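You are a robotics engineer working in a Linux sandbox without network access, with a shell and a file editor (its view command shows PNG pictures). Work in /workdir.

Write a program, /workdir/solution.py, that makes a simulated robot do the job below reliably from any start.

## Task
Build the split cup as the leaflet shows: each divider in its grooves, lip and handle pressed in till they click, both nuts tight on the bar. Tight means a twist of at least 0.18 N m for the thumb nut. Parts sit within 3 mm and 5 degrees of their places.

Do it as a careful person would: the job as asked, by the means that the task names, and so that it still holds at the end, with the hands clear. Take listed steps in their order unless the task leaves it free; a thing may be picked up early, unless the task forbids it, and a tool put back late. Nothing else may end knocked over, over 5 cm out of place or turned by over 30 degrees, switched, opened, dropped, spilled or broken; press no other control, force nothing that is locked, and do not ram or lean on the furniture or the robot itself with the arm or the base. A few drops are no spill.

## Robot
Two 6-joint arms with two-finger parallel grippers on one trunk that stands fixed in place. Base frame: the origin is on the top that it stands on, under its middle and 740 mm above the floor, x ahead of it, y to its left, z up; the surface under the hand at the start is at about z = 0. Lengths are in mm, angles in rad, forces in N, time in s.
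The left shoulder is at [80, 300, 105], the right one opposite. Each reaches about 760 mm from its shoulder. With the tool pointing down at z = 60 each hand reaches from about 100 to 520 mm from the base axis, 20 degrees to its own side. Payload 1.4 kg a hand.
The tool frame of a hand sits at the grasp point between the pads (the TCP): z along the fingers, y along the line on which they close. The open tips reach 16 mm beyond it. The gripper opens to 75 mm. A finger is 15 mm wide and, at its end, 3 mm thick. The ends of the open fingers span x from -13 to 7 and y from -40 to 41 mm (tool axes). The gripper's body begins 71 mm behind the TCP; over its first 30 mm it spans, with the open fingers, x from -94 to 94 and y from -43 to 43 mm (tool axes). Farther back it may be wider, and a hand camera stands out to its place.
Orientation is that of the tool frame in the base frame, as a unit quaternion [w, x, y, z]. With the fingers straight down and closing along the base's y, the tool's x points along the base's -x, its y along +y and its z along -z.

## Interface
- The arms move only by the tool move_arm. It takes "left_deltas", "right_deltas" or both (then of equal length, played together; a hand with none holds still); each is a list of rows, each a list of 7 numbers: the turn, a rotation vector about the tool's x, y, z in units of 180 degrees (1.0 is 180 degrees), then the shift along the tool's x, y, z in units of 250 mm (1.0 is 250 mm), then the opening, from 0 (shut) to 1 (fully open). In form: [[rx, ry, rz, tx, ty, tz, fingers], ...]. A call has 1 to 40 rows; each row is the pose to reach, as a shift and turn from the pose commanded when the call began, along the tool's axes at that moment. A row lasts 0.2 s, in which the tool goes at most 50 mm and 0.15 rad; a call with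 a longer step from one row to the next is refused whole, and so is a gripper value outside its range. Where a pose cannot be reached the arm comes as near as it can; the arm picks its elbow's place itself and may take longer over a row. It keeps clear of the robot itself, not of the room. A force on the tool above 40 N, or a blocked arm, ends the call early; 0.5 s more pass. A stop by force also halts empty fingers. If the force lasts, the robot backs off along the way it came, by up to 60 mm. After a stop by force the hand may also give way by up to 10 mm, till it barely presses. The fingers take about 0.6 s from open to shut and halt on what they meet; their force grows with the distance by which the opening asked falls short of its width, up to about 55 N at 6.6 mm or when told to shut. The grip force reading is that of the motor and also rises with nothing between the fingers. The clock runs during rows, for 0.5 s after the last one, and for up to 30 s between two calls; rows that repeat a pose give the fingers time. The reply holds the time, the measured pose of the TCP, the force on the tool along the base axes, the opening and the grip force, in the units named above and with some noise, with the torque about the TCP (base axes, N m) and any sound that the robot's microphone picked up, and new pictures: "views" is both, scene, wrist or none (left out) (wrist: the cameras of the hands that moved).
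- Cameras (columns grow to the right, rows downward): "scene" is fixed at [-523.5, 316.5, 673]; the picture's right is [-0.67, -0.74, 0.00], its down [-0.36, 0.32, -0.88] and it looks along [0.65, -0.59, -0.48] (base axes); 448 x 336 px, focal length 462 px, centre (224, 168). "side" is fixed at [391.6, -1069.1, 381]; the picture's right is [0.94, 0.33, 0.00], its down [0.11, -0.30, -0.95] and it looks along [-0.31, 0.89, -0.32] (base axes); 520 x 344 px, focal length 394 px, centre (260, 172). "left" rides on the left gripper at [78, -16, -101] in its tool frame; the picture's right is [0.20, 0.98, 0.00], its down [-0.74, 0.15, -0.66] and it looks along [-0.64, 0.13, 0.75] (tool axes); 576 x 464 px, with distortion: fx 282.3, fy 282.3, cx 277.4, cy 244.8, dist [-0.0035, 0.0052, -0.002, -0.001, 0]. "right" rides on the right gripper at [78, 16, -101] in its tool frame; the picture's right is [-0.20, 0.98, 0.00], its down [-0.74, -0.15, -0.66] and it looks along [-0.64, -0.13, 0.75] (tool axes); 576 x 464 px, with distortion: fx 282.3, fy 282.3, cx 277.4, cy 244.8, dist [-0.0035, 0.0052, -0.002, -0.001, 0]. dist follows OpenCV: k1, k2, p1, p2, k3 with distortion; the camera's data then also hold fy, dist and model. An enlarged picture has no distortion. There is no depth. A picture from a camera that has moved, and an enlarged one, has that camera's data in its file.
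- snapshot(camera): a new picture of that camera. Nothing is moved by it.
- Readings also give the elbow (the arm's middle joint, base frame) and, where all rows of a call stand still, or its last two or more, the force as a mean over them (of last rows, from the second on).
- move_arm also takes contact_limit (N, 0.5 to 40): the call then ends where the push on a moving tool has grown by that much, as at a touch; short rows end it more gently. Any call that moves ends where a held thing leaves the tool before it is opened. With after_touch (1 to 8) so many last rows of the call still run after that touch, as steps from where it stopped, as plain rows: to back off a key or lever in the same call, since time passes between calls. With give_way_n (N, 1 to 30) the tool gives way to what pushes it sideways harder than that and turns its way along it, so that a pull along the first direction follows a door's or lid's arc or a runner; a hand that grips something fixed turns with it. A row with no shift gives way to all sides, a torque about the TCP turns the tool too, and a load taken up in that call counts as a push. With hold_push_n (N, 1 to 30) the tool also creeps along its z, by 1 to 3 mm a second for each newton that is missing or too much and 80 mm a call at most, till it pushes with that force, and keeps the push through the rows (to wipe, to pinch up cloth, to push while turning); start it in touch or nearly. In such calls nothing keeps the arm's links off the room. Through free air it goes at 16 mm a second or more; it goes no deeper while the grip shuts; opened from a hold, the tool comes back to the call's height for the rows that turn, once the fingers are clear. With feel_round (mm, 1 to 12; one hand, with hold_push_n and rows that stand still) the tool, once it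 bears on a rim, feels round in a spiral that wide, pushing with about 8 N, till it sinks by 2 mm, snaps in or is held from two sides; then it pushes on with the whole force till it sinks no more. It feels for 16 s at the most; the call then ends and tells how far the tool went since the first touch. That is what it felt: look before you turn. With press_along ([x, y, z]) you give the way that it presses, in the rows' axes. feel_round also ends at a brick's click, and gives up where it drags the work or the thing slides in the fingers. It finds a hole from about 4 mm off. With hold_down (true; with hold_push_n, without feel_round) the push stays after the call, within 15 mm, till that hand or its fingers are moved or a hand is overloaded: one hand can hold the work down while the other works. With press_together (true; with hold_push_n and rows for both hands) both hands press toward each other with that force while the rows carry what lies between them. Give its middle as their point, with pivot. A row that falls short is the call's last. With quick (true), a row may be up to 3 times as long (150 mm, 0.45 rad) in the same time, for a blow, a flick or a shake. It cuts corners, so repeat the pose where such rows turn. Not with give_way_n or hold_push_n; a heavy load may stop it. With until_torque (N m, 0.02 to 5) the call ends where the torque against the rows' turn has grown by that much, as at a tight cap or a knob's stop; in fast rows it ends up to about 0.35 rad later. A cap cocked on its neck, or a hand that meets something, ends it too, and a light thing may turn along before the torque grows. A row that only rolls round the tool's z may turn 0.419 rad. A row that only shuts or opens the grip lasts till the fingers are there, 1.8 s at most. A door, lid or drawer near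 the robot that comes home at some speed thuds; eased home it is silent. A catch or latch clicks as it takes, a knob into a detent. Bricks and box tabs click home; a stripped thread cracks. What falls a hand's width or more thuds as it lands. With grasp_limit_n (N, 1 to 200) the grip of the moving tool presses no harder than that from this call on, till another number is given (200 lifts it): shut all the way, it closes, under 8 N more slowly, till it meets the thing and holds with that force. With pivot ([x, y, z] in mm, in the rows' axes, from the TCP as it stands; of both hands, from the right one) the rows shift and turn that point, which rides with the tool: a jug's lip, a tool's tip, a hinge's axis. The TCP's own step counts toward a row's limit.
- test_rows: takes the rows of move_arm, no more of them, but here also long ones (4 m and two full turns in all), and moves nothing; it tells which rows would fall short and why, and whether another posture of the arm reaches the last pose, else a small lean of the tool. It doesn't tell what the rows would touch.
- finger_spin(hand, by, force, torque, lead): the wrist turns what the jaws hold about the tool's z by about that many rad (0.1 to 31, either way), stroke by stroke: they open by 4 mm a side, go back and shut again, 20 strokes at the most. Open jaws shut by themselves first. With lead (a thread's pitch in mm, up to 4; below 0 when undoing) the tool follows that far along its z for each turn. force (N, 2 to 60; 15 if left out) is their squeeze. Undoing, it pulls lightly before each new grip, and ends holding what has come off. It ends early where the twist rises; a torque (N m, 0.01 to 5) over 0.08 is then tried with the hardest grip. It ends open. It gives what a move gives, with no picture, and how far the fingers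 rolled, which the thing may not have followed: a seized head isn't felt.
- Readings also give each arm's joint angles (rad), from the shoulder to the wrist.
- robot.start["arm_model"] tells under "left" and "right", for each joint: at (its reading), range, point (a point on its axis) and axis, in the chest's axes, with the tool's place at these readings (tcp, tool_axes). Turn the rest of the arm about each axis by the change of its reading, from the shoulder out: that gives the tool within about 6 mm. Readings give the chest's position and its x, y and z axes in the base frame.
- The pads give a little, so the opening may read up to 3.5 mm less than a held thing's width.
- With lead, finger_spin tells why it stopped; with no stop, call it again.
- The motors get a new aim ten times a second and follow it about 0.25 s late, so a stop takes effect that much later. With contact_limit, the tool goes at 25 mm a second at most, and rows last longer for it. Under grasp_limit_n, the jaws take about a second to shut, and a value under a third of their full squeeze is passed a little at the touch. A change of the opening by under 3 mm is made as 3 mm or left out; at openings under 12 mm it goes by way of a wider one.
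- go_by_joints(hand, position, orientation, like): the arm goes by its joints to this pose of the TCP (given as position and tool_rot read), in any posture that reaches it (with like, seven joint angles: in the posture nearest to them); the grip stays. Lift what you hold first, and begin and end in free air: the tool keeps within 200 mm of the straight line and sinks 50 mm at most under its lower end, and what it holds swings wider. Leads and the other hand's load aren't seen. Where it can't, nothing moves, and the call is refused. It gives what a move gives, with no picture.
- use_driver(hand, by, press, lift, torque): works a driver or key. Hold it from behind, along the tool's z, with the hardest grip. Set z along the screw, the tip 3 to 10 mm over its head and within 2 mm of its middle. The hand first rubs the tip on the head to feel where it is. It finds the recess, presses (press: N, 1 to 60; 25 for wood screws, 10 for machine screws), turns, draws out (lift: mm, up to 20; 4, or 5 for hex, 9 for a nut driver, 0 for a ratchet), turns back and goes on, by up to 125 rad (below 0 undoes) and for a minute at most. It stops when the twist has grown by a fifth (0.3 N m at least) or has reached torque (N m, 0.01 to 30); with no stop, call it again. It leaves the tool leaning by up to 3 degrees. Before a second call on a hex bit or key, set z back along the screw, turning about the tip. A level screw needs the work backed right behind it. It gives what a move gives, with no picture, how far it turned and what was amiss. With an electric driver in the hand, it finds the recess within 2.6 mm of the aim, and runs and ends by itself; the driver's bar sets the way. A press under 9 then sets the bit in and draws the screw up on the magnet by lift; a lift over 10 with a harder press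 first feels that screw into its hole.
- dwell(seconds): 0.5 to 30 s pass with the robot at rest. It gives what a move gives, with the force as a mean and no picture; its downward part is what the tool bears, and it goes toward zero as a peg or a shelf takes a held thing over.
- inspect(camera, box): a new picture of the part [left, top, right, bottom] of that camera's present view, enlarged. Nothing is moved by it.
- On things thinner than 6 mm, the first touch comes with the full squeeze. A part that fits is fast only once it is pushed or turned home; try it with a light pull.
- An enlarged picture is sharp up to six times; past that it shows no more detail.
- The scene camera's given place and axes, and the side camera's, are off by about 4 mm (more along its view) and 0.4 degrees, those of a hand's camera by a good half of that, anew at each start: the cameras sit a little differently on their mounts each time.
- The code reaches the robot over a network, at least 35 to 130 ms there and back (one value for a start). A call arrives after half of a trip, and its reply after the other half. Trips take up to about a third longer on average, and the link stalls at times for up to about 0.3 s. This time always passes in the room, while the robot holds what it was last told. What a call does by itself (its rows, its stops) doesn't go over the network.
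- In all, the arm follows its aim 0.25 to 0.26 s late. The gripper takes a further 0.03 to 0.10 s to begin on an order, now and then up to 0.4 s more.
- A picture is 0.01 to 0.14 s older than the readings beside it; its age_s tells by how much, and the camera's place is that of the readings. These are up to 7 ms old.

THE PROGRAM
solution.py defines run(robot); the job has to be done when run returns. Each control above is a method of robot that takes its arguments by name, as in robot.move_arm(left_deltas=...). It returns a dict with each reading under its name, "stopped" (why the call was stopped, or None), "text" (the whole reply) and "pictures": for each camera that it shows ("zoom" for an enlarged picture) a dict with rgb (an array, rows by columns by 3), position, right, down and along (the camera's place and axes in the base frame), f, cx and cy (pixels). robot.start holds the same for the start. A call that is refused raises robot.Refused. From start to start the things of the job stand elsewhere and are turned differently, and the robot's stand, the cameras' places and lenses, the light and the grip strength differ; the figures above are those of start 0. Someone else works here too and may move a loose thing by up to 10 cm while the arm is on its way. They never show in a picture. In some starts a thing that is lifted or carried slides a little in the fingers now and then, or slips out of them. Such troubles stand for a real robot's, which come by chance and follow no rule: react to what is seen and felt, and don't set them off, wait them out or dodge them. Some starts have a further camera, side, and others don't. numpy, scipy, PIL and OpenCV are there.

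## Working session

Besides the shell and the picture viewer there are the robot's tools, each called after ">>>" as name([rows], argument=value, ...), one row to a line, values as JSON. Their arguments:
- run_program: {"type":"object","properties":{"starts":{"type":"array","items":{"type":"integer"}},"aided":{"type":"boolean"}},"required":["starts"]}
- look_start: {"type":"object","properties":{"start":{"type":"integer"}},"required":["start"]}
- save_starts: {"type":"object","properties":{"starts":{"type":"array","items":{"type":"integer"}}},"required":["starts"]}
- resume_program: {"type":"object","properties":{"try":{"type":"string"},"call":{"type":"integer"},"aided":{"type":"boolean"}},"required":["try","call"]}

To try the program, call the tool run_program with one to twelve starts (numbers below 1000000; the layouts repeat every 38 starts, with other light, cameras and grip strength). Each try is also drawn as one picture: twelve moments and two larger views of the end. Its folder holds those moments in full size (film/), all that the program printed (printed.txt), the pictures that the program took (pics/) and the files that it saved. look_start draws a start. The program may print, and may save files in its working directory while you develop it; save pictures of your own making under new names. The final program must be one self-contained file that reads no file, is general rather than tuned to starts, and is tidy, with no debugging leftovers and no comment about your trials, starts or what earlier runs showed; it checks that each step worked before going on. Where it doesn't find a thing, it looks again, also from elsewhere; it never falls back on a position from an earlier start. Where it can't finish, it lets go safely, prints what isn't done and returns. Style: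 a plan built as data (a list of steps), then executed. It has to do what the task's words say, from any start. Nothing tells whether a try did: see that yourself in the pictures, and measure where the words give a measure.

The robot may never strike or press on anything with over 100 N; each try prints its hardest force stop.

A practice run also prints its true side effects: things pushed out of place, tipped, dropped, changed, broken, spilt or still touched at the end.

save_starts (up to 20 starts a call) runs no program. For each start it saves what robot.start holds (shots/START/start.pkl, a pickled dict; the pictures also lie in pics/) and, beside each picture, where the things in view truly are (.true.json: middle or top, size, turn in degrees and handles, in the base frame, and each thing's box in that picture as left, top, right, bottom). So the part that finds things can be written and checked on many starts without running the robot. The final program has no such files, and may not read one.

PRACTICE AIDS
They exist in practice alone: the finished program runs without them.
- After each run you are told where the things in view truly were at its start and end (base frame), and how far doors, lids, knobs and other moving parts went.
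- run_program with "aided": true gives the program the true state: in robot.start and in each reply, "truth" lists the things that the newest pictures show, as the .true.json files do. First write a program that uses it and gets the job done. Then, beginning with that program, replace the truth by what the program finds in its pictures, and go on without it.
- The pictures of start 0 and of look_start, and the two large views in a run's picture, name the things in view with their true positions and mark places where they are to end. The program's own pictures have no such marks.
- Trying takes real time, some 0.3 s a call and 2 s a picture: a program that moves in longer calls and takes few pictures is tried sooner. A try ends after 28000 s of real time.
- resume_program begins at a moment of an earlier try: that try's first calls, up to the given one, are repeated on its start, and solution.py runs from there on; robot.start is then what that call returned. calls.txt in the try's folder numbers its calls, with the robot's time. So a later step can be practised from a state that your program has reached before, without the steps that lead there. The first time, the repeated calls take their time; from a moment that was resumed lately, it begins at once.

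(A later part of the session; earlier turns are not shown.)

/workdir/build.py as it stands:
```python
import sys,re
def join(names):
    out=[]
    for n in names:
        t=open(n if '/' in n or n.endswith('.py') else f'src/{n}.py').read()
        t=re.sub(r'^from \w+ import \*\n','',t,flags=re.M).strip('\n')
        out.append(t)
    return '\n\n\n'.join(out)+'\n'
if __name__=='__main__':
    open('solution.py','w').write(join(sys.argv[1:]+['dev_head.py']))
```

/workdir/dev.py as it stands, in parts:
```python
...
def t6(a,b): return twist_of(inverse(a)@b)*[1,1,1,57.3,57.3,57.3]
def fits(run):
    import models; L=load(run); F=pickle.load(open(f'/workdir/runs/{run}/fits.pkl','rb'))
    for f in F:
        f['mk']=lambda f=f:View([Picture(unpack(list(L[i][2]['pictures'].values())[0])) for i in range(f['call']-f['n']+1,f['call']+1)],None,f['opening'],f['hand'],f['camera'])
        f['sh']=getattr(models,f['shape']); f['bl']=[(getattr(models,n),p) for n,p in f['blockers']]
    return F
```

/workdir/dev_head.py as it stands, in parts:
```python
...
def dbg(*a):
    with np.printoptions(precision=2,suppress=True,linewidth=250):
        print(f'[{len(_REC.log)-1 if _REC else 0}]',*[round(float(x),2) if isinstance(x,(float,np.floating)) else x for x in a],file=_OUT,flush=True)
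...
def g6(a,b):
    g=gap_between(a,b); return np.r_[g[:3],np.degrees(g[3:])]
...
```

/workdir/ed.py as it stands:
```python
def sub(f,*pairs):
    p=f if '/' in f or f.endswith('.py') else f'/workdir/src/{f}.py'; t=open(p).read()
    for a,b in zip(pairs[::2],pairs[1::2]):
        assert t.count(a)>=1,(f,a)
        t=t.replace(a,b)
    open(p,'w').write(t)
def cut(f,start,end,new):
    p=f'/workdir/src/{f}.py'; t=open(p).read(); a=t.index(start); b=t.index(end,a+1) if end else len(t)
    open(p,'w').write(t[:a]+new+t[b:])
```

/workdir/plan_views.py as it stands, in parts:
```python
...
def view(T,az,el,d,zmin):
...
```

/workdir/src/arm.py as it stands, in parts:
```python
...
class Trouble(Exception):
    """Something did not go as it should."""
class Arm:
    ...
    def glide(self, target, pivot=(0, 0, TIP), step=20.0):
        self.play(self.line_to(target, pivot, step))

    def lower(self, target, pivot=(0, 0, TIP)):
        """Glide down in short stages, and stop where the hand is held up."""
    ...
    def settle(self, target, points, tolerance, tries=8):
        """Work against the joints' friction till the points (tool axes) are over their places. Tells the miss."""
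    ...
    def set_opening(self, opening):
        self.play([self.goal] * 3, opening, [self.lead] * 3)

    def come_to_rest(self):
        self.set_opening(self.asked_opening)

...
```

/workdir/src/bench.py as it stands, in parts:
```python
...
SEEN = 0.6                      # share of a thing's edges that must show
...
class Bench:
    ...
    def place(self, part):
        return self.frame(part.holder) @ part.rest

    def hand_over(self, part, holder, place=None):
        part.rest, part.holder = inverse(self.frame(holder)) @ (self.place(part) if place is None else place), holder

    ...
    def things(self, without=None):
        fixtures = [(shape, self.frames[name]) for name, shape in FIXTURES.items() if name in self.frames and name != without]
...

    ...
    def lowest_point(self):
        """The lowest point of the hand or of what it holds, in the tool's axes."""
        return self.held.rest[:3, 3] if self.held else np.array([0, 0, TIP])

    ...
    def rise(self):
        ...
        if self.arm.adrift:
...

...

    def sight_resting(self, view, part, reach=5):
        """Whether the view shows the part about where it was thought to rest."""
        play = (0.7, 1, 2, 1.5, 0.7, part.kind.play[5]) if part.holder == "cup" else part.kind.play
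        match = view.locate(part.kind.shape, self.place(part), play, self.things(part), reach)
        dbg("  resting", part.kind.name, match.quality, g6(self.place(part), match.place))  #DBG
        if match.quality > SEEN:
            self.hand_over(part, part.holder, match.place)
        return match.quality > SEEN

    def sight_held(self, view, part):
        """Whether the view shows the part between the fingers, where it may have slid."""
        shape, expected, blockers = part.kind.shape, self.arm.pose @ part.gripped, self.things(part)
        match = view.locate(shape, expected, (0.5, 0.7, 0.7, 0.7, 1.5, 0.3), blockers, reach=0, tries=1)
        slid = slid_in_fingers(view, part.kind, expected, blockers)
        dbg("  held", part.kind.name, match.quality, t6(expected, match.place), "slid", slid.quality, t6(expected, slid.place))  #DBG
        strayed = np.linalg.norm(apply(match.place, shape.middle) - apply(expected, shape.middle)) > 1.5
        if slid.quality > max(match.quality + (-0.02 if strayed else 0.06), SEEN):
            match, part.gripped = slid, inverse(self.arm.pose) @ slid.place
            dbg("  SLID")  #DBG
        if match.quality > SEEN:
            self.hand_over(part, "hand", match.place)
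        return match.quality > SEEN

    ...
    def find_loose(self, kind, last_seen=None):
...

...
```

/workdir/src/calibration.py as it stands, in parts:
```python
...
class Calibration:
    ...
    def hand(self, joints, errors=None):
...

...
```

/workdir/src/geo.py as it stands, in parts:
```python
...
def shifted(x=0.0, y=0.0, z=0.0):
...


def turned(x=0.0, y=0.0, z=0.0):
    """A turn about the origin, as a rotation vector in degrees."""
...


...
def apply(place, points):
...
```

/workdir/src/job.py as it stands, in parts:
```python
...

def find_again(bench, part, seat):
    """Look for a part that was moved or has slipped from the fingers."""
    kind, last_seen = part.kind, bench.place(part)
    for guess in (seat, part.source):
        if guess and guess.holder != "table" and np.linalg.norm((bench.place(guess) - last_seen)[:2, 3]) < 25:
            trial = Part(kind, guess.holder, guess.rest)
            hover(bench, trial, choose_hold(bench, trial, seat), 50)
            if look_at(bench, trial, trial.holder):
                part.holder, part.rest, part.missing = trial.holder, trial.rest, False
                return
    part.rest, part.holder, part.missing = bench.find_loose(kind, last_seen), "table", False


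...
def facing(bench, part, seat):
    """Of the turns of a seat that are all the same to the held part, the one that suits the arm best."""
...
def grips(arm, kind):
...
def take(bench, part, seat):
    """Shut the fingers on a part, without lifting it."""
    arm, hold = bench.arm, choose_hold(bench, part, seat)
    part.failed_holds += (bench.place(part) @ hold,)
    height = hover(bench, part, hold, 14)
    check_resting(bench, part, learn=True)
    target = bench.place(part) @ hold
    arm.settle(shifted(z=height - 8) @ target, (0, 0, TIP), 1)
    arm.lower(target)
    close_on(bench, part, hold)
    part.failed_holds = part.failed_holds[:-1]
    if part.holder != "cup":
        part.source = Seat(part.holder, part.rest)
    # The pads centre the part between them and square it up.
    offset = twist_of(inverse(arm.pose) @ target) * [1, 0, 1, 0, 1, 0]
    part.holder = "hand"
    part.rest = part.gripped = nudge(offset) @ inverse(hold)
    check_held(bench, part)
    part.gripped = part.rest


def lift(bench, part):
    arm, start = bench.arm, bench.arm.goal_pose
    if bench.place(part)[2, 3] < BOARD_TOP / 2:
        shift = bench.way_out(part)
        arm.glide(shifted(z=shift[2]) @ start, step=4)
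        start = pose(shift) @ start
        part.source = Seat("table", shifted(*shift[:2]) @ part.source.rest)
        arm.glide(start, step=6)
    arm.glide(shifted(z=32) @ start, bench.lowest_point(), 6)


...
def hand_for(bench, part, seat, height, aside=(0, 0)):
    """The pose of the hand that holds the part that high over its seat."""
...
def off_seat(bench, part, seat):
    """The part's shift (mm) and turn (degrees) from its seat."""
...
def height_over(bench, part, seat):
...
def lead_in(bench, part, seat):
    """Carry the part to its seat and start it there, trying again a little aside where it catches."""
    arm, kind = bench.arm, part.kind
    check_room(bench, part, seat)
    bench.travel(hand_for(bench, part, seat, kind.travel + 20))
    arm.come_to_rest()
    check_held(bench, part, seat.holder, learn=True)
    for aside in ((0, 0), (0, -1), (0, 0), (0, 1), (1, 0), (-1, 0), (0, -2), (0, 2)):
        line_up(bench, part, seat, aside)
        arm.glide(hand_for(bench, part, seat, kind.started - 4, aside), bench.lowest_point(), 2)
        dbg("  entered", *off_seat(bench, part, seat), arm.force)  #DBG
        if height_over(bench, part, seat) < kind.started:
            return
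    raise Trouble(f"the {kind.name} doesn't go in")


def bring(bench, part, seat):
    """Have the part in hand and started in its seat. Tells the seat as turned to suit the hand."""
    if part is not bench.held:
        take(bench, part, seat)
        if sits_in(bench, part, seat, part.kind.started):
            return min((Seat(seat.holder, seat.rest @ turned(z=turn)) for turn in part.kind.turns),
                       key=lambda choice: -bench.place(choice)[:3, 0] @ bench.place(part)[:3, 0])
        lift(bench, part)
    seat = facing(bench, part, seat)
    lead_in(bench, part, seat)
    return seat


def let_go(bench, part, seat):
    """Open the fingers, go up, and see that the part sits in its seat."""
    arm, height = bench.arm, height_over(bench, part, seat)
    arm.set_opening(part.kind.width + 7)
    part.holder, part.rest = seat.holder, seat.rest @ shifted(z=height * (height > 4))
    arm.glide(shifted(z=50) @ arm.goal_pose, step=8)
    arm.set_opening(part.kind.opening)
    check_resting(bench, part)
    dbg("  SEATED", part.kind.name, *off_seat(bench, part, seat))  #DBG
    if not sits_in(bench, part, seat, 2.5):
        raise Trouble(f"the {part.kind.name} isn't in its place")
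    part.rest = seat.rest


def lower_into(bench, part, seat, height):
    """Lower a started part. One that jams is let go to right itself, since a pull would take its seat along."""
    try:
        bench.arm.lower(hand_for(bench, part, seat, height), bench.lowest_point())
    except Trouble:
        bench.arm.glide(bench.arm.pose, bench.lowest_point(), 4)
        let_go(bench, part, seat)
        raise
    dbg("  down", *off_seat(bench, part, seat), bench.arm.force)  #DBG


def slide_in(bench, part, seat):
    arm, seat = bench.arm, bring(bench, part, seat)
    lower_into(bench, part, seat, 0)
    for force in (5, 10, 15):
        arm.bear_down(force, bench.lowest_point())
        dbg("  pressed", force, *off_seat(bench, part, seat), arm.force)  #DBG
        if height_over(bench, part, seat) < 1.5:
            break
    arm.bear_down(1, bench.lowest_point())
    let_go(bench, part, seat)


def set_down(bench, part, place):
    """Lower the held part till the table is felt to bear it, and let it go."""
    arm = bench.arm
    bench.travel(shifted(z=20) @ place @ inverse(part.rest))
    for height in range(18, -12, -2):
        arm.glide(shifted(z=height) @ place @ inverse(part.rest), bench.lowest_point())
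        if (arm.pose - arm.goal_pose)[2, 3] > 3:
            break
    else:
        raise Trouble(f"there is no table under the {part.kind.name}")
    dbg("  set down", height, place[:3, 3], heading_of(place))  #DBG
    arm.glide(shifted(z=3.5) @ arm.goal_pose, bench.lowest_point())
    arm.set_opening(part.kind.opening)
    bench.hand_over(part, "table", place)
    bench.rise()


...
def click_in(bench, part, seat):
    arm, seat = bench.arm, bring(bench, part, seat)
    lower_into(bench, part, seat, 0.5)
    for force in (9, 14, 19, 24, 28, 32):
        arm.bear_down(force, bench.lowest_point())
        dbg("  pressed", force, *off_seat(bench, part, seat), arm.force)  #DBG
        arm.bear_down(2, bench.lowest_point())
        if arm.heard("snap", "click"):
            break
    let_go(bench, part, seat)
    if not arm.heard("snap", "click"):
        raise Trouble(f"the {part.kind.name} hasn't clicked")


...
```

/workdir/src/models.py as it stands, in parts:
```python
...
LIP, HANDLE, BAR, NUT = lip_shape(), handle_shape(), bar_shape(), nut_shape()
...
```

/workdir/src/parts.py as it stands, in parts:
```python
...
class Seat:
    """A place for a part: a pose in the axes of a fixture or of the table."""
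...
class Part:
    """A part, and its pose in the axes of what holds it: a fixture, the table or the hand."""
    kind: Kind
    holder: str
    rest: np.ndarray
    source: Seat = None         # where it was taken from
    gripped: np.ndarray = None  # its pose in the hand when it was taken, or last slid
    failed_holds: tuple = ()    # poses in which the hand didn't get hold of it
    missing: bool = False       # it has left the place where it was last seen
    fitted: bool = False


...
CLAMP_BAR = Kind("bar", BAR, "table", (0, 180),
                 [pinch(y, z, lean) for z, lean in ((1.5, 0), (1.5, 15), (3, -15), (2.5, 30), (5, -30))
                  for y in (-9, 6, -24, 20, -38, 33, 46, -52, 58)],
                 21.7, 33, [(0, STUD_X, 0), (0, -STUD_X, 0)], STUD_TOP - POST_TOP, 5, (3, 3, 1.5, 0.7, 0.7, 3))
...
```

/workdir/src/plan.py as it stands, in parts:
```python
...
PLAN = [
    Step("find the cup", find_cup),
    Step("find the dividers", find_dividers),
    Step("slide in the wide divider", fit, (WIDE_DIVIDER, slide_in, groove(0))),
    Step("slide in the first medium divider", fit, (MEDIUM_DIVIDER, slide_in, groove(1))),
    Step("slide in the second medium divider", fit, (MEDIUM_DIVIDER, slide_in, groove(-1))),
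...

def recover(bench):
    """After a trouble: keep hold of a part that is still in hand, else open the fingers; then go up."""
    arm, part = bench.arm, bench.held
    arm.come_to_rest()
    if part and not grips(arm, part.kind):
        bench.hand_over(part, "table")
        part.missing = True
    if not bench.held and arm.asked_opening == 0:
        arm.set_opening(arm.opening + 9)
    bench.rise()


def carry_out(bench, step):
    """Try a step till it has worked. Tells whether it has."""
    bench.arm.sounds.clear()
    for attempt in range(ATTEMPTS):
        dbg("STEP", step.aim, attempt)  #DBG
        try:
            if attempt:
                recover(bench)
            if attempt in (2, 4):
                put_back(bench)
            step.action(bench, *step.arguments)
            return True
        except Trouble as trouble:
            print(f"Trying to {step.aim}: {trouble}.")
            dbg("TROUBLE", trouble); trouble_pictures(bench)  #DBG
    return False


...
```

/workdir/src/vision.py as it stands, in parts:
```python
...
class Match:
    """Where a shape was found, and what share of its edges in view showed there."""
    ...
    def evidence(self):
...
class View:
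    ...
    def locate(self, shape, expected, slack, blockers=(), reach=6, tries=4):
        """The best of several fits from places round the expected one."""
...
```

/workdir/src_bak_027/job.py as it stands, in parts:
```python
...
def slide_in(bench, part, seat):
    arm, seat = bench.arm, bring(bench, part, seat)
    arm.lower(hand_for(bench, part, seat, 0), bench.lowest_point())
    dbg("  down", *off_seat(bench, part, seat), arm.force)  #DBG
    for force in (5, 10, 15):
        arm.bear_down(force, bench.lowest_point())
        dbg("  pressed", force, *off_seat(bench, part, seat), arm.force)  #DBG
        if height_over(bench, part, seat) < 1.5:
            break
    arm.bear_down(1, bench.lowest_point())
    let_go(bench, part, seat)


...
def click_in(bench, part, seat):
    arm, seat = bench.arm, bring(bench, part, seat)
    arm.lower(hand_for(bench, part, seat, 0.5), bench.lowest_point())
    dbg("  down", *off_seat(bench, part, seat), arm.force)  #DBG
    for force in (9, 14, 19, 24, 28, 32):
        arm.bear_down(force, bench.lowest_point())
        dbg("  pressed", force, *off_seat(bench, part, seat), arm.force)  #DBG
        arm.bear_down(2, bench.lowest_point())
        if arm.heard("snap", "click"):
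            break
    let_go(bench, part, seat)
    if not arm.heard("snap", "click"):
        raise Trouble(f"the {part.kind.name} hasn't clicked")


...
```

View /workdir/pics/a.png

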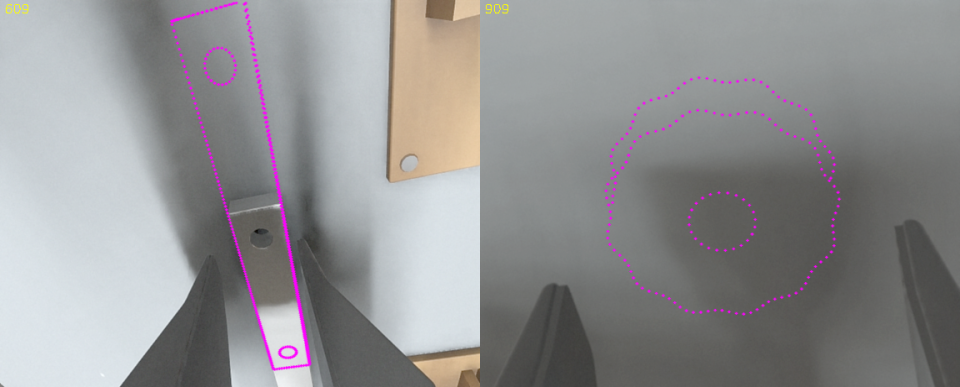

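```bash
cd /workdir && python - <<'E'
from ed import *
sub('bench','''    def sight_resting(self, view, part, reach=5):''','''    def sight_resting(self, view, part):''',
'''        match = view.locate(part.kind.shape, self.place(part), play, self.things(part), reach)
''','''        # Most of the bar's edges would still agree if it were pushed along its length.
        pushes = range(-48, 49, 8) if part.kind is CLAMP_BAR and part.holder == "table" else [0]
        match = max((view.locate(part.kind.shape, self.place(part) @ shifted(y=push), play, self.things(part), 5)
                     for push in pushes), key=Match.evidence)
''')
sub('job','''    target = bench.place(part) @ hold
    arm.settle(shifted(z=height - 8)''','''    target = bench.place(part) @ hold
    if np.linalg.norm((target - part.failed_holds[-1])[:2, 3]) > 15:
        raise Trouble(f"the {part.kind.name} has been moved")
    arm.settle(shifted(z=height - 8)''')
E
cat > t_b3.py <<'E'
from dev import *
from models import *
import os
from multiprocessing import Pool
def job(run):
    F=[f for f in fits(run) if f['shape']=='BAR' and f['fn']=='sight_resting' and f['before'][2,3]<20]
    out=''
    for f in F:
        v=f['mk'](); e=f['before']
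        M=[v.locate(BAR,e@shifted(y=p),(3,3,1.5,.7,.7,3),f['bl'],5) for p in range(-48,49,8)]; m=max(M,key=Match.evidence)
        out+=f"{run} {f['call']} {m.quality:.2f} {M[6].quality:.2f} {t6(M[6].place,m.place)} {[round(x.evidence()) for x in M[2:11]]}\n"
    return out
runs=sorted(r for r in os.listdir('runs') if r[:3] in('025','026','030') and os.path.exists(f'runs/{r}/fits.pkl'))
with Pool(2) as p: print(''.join(p.map(job,runs)))
E
python t_b3.py
cat > exp/jam.py <<'E'
_JAM={"handle":8.0,"lip":7.0}
_line_up=line_up
def line_up(bench,part,seat,aside):
    _line_up(bench,part,seat,aside)
    tilt=_JAM.pop(part.kind.name,None)
    if tilt:
        part.rest=part.rest@shifted(z=3)@turned(x=tilt); dbg("INJECTED tilt")
        bench.arm.settle(hand_for(bench,part,seat,part.kind.travel+6.5),apply(part.rest,part.kind.feet),0.45)
PLAN[:]=PLAN[:14]
E
python build.py $(cat LIB) exp/jam.py
```

```text
025_start18 532 0.85 0.85 [-0.   -0.02  0.04 -0.02 -0.02  0.  ] [110, 133, 130, 185, 185, 134, 113, 106, 94]
025_start19 512 0.86 0.86 [0. 0. 0. 0. 0. 0.] [119, 129, 135, 205, 206, 174, 119, 113, 106]
025_start20 493 0.84 0.84 [-0.01 -0.37  0.18  0.15 -0.05  0.02] [81, 86, 95, 147, 146, 145, 111, 101, 90]
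025_start22 490 0.95 0.95 [0. 0. 0. 0. 0. 0.] [72, 84, 96, 135, 135, 134, 100, 99, 101]
025_start23 476 0.94 0.92 [ 0.11  0.32 -0.27 -0.08 -0.31  0.06] [65, 82, 88, 103, 133, 138, 108, 110, 113]
025_start24 501 0.89 0.89 [-0.   -1.03  0.34  0.45 -0.19  0.05] [94, 102, 115, 155, 155, 152, 117, 122, 120]
025_start25 584 0.93 0.93 [-0.02 -0.4   0.16  0.21 -0.08  0.04] [79, 95, 98, 141, 140, 134, 104, 109, 106]
025_start26 520 0.79 0.78 [ 0.    0.02 -0.02 -0.   -0.01 -0.  ] [88, 91, 105, 106, 173, 174, 97, 86, 76]
025_start27 542 0.91 0.91 [0. 0. 0. 0. 0. 0.] [95, 106, 116, 152, 157, 153, 126, 124, 115]
025_start28 528 0.88 0.88 [0. 0. 0. 0. 0. 0.] [101, 113, 128, 172, 180, 155, 109, 103, 93]
025_start29 545 0.96 0.96 [ 0.01  0.29 -0.1  -0.19 -0.01  0.01] [68, 85, 100, 139, 139, 140, 111, 107, 112]
026_start2 488 0.80 0.80 [0. 0. 0. 0. 0. 0.] [91, 97, 106, 179, 180, 124, 101, 88, 79]
026_start30 492 0.90 0.90 [0. 0. 0. 0. 0. 0.] [131, 138, 157, 162, 214, 185, 152, 136, 124]
026_start31 499 0.83 0.83 [0. 0. 0. 0. 0. 0.] [92, 97, 109, 163, 165, 159, 102, 94, 84]
026_start32 508 0.88 0.88 [0. 0. 0. 0. 0. 0.] [101, 110, 122, 190, 210, 209, 120, 103, 105]
026_start33 576 0.86 0.86 [0. 0. 0. 0. 0. 0.] [111, 112, 117, 158, 208, 141, 112, 103, 83]
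026_start34 556 0.88 0.88 [0. 0. 0. 0. 0. 0.] [92, 99, 110, 115, 165, 160, 125, 105, 91]
026_start35 497 0.82 0.82 [0. 0. 0. 0. 0. 0.] [82, 91, 110, 109, 135, 133, 101, 101, 87]
026_start36 531 0.76 0.76 [0. 0. 0. 0. 0. 0.] [72, 76, 86, 97, 162, 159, 88, 78, 67]
026_start37 562 0.85 0.85 [0. 0. 0. 0. 0. 0.] [108, 113, 116, 175, 179, 125, 104, 77, 78]
026_start4 500 0.84 0.84 [0. 0. 0. 0. 0. 0.] [85, 102, 93, 178, 184, 119, 78, 79, 69]
030_start211 407 0.80 0.80 [0. 0. 0. 0. 0. 0.] [43, 52, 67, 61, 104, 104, 80, 84, 84]
030_start211 447 0.84 0.84 [0. 0. 0. 0. 0. 0.] [61, 57, 61, 106, 106, 66, 62, 62, 69]
030_start211 598 0.74 0.74 [0. 0. 0. 0. 0. 0.] [88, 88, 97, 105, 154, 143, 85, 85, 73]
030_start249 393 0.84 0.83 [ 0.13  0.47 -0.34 -0.1  -0.29  0.04] [43, 55, 64, 71, 108, 111, 82, 82, 86]
030_start249 434 0.88 0.88 [0. 0. 0. 0. 0. 0.] [54, 58, 66, 109, 116, 73, 73, 64, 80]
030_start249 569 0.81 0.81 [0. 0. 0. 0. 0. 0.] [116, 108, 114, 181, 181, 113, 83, 83, 72]
030_start287 416 0.95 0.84 [ 0.   31.15  0.06  0.18 -0.02 -0.  ] [70, 86, 106, 104, 113, 116, 123, 127, 131]
030_start287 465 0.90 0.71 [ 0.24 48.38 -0.08  0.15 -0.28 -0.2 ] [68, 68, 45, 79, 55, 63, 70, 74, 80]
030_start287 609 0.67 0.49 [ 0.06 40.23 -0.26 -0.08 -0.56 -0.14] [38, 34, 42, 43, 39, 50, 73, 80, 93]
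030_start287 639 0.83 0.83 [0. 0. 0. 0. 0. 0.] [119, 113, 113, 171, 194, 188, 135, 129, 111]
030_start52 570 0.95 0.95 [0. 0. 0. 0. 0. 0.] [70, 84, 94, 135, 137, 136, 106, 105, 108]
030_start52 615 0.96 0.96 [0. 0. 0. 0. 0. 0.] [71, 86, 97, 140, 141, 138, 110, 112, 114]
```

>>> run_program(starts=[9,3], aided=true)

```text
start 9: the program ran to its end; ended at 1189 s after 962 calls; force stops 0; side effects: split body is still touched; picture: runs/031_start9/film.png
truly, at the start (base frame, mm): narrow divider middle [254.0, -425.0, 47.0], turned -90.0 degrees; medium divider middle [374.0, -425.0, 47.0], turned -90.0 degrees; wide divider middle [336.0, -425.0, 47.0], turned -90.0 degrees; medium divider middle [216.0, -425.0, 47.0], turned -90.0 degrees; narrow divider middle [294.0, -425.0, 47.0], turned -90.0 degrees; clamp bar middle [188.0, -69.0, 6.0], turned -94.0 degrees; thumb nut middle [203.0, -568.0, 8.0], turned -99.0 degrees; thumb nut middle [338.0, -518.0, 8.0], turned -68.0 degrees; cup handle middle [231.0, 50.0, 42.0], turned -90.0 degrees; pouring lip middle [301.0, 48.0, 39.0], turned -90.0 degrees; scraper middle [278.0, -630.0, 61.0], turned -89.0 degrees; beaker middle [253.0, -730.0, 45.0], turned -90.0 degrees; scraper middle [338.0, -630.0, 61.0], turned -90.0 degrees; paddle middle [363.0, -730.0, 83.0], turned -90.0 degrees; mixer stand middle [278.0, -910.0, 77.0], turned -90.0 degrees; leaflet middle [447.0, 690.0, 133.0], turned -90.0 degrees
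truly, at the end (base frame, mm): narrow divider middle [194.0, -182.0, 68.0], turned 77.0 degrees; medium divider middle [140.0, -168.0, 70.0], turned 77.0 degrees; wide divider middle [158.0, -173.0, 69.0], turned 77.0 degrees; medium divider middle [176.0, -178.0, 69.0], turned 77.0 degrees; narrow divider middle [121.0, -163.0, 70.0], turned 77.0 degrees; clamp bar middle [188.0, -69.0, 6.0], turned -94.0 degrees; thumb nut middle [203.0, -568.0, 8.0], turned -99.0 degrees; thumb nut middle [338.0, -518.0, 8.0], turned -68.0 degrees; cup handle middle [231.0, 50.0, 43.0], turned -90.0 degrees; pouring lip middle [146.0, -222.0, 128.0], turned -104.0 degrees; scraper middle [278.0, -630.0, 61.0], turned -89.0 degrees; scraper middle [338.0, -630.0, 61.0], turned -90.0 degrees; split cup middle [159.0, -166.0, 75.0], turned -103.0 degrees; beaker middle [253.0, -730.0, 45.0], turned -90.0 degrees; paddle middle [363.0, -730.0, 83.0], turned -90.0 degrees; leaflet middle [447.0, 690.0, 133.0], turned -90.0 degrees
Trying to click in the lip: the lip isn't in its place.
Trying to click in the handle: the handle isn't in its place.
Trying to click in the handle: the cup isn't where it was.
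Trying to click in the handle: the hand met something on its way down.
Trying to click in the handle: the cup isn't to be seen.
Trying to click in the handle: the cup isn't to be seen.
Trying to click in the handle: the cup isn't to be seen.
Not done: click in the handle.
cpu 128 calls 963 pictures 274

start 3: the program ran to its end; ended at 1227 s after 1038 calls; force stops 0; side effects: split body tipped; picture: runs/031_start3/film.png
truly, at the start (base frame, mm): narrow divider middle [254.0, -425.0, 47.0], turned -90.0 degrees; medium divider middle [374.0, -425.0, 47.0], turned -90.0 degrees; wide divider middle [336.0, -425.0, 47.0], turned -90.0 degrees; medium divider middle [216.0, -425.0, 47.0], turned -90.0 degrees; narrow divider middle [294.0, -425.0, 47.0], turned -90.0 degrees; clamp bar middle [235.0, -59.0, 6.0], turned -97.0 degrees; thumb nut middle [147.0, -431.0, 8.0], turned -104.0 degrees; thumb nut middle [375.0, -551.0, 8.0], turned -73.0 degrees; cup handle middle [231.0, 50.0, 42.0], turned -90.0 degrees; pouring lip middle [301.0, 48.0, 39.0], turned -90.0 degrees; scraper middle [278.0, -630.0, 61.0], turned -90.0 degrees; scraper middle [338.0, -630.0, 61.0], turned -90.0 degrees; beaker middle [253.0, -730.0, 45.0], turned -90.0 degrees; flat stick middle [235.0, 505.0, 109.0], turned 180.0 degrees; paddle middle [363.0, -730.0, 83.0], turned -90.0 degrees; drip glass middle [218.0, 505.0, 50.0], turned -90.0 degrees
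truly, at the end (base frame, mm): narrow divider middle [202.0, -127.0, 38.0], turned 141.0 degrees; medium divider middle [169.0, -100.0, 75.0], turned 141.0 degrees; wide divider middle [179.0, -110.0, 63.0], turned 141.0 degrees; medium divider middle [191.0, -119.0, 51.0], turned 141.0 degrees; narrow divider middle [157.0, -90.0, 87.0], turned 141.0 degrees; clamp bar middle [235.0, -59.0, 6.0], turned -97.0 degrees; thumb nut middle [147.0, -431.0, 8.0], turned -104.0 degrees; thumb nut middle [375.0, -551.0, 8.0], turned -73.0 degrees; cup handle middle [231.0, 50.0, 42.0], turned -90.0 degrees; pouring lip middle [229.0, -124.0, 120.0], turned -39.0 degrees; scraper middle [278.0, -630.0, 61.0], turned -90.0 degrees; scraper middle [338.0, -630.0, 61.0], turned -90.0 degrees; flat stick middle [235.0, 505.0, 109.0], turned 180.0 degrees; drip glass middle [218.0, 505.0, 50.0], turned -90.0 degrees; beaker middle [253.0, -730.0, 45.0], turned -90.0 degrees; split cup middle [183.0, -102.0, 61.0], turned -39.0 degrees
Trying to click in the lip: the hand met something on its way down.
Trying to click in the handle: the handle isn't in its place.
Trying to click in the handle: the cup isn't where it was.
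Trying to click in the handle: the hand met something on its way down.
Trying to click in the handle: the cup isn't to be seen.
Trying to click in the handle: the cup isn't to be seen.
Trying to click in the handle: the cup isn't to be seen.
Not done: click in the handle.
cpu 129 calls 1039 pictures 280
```

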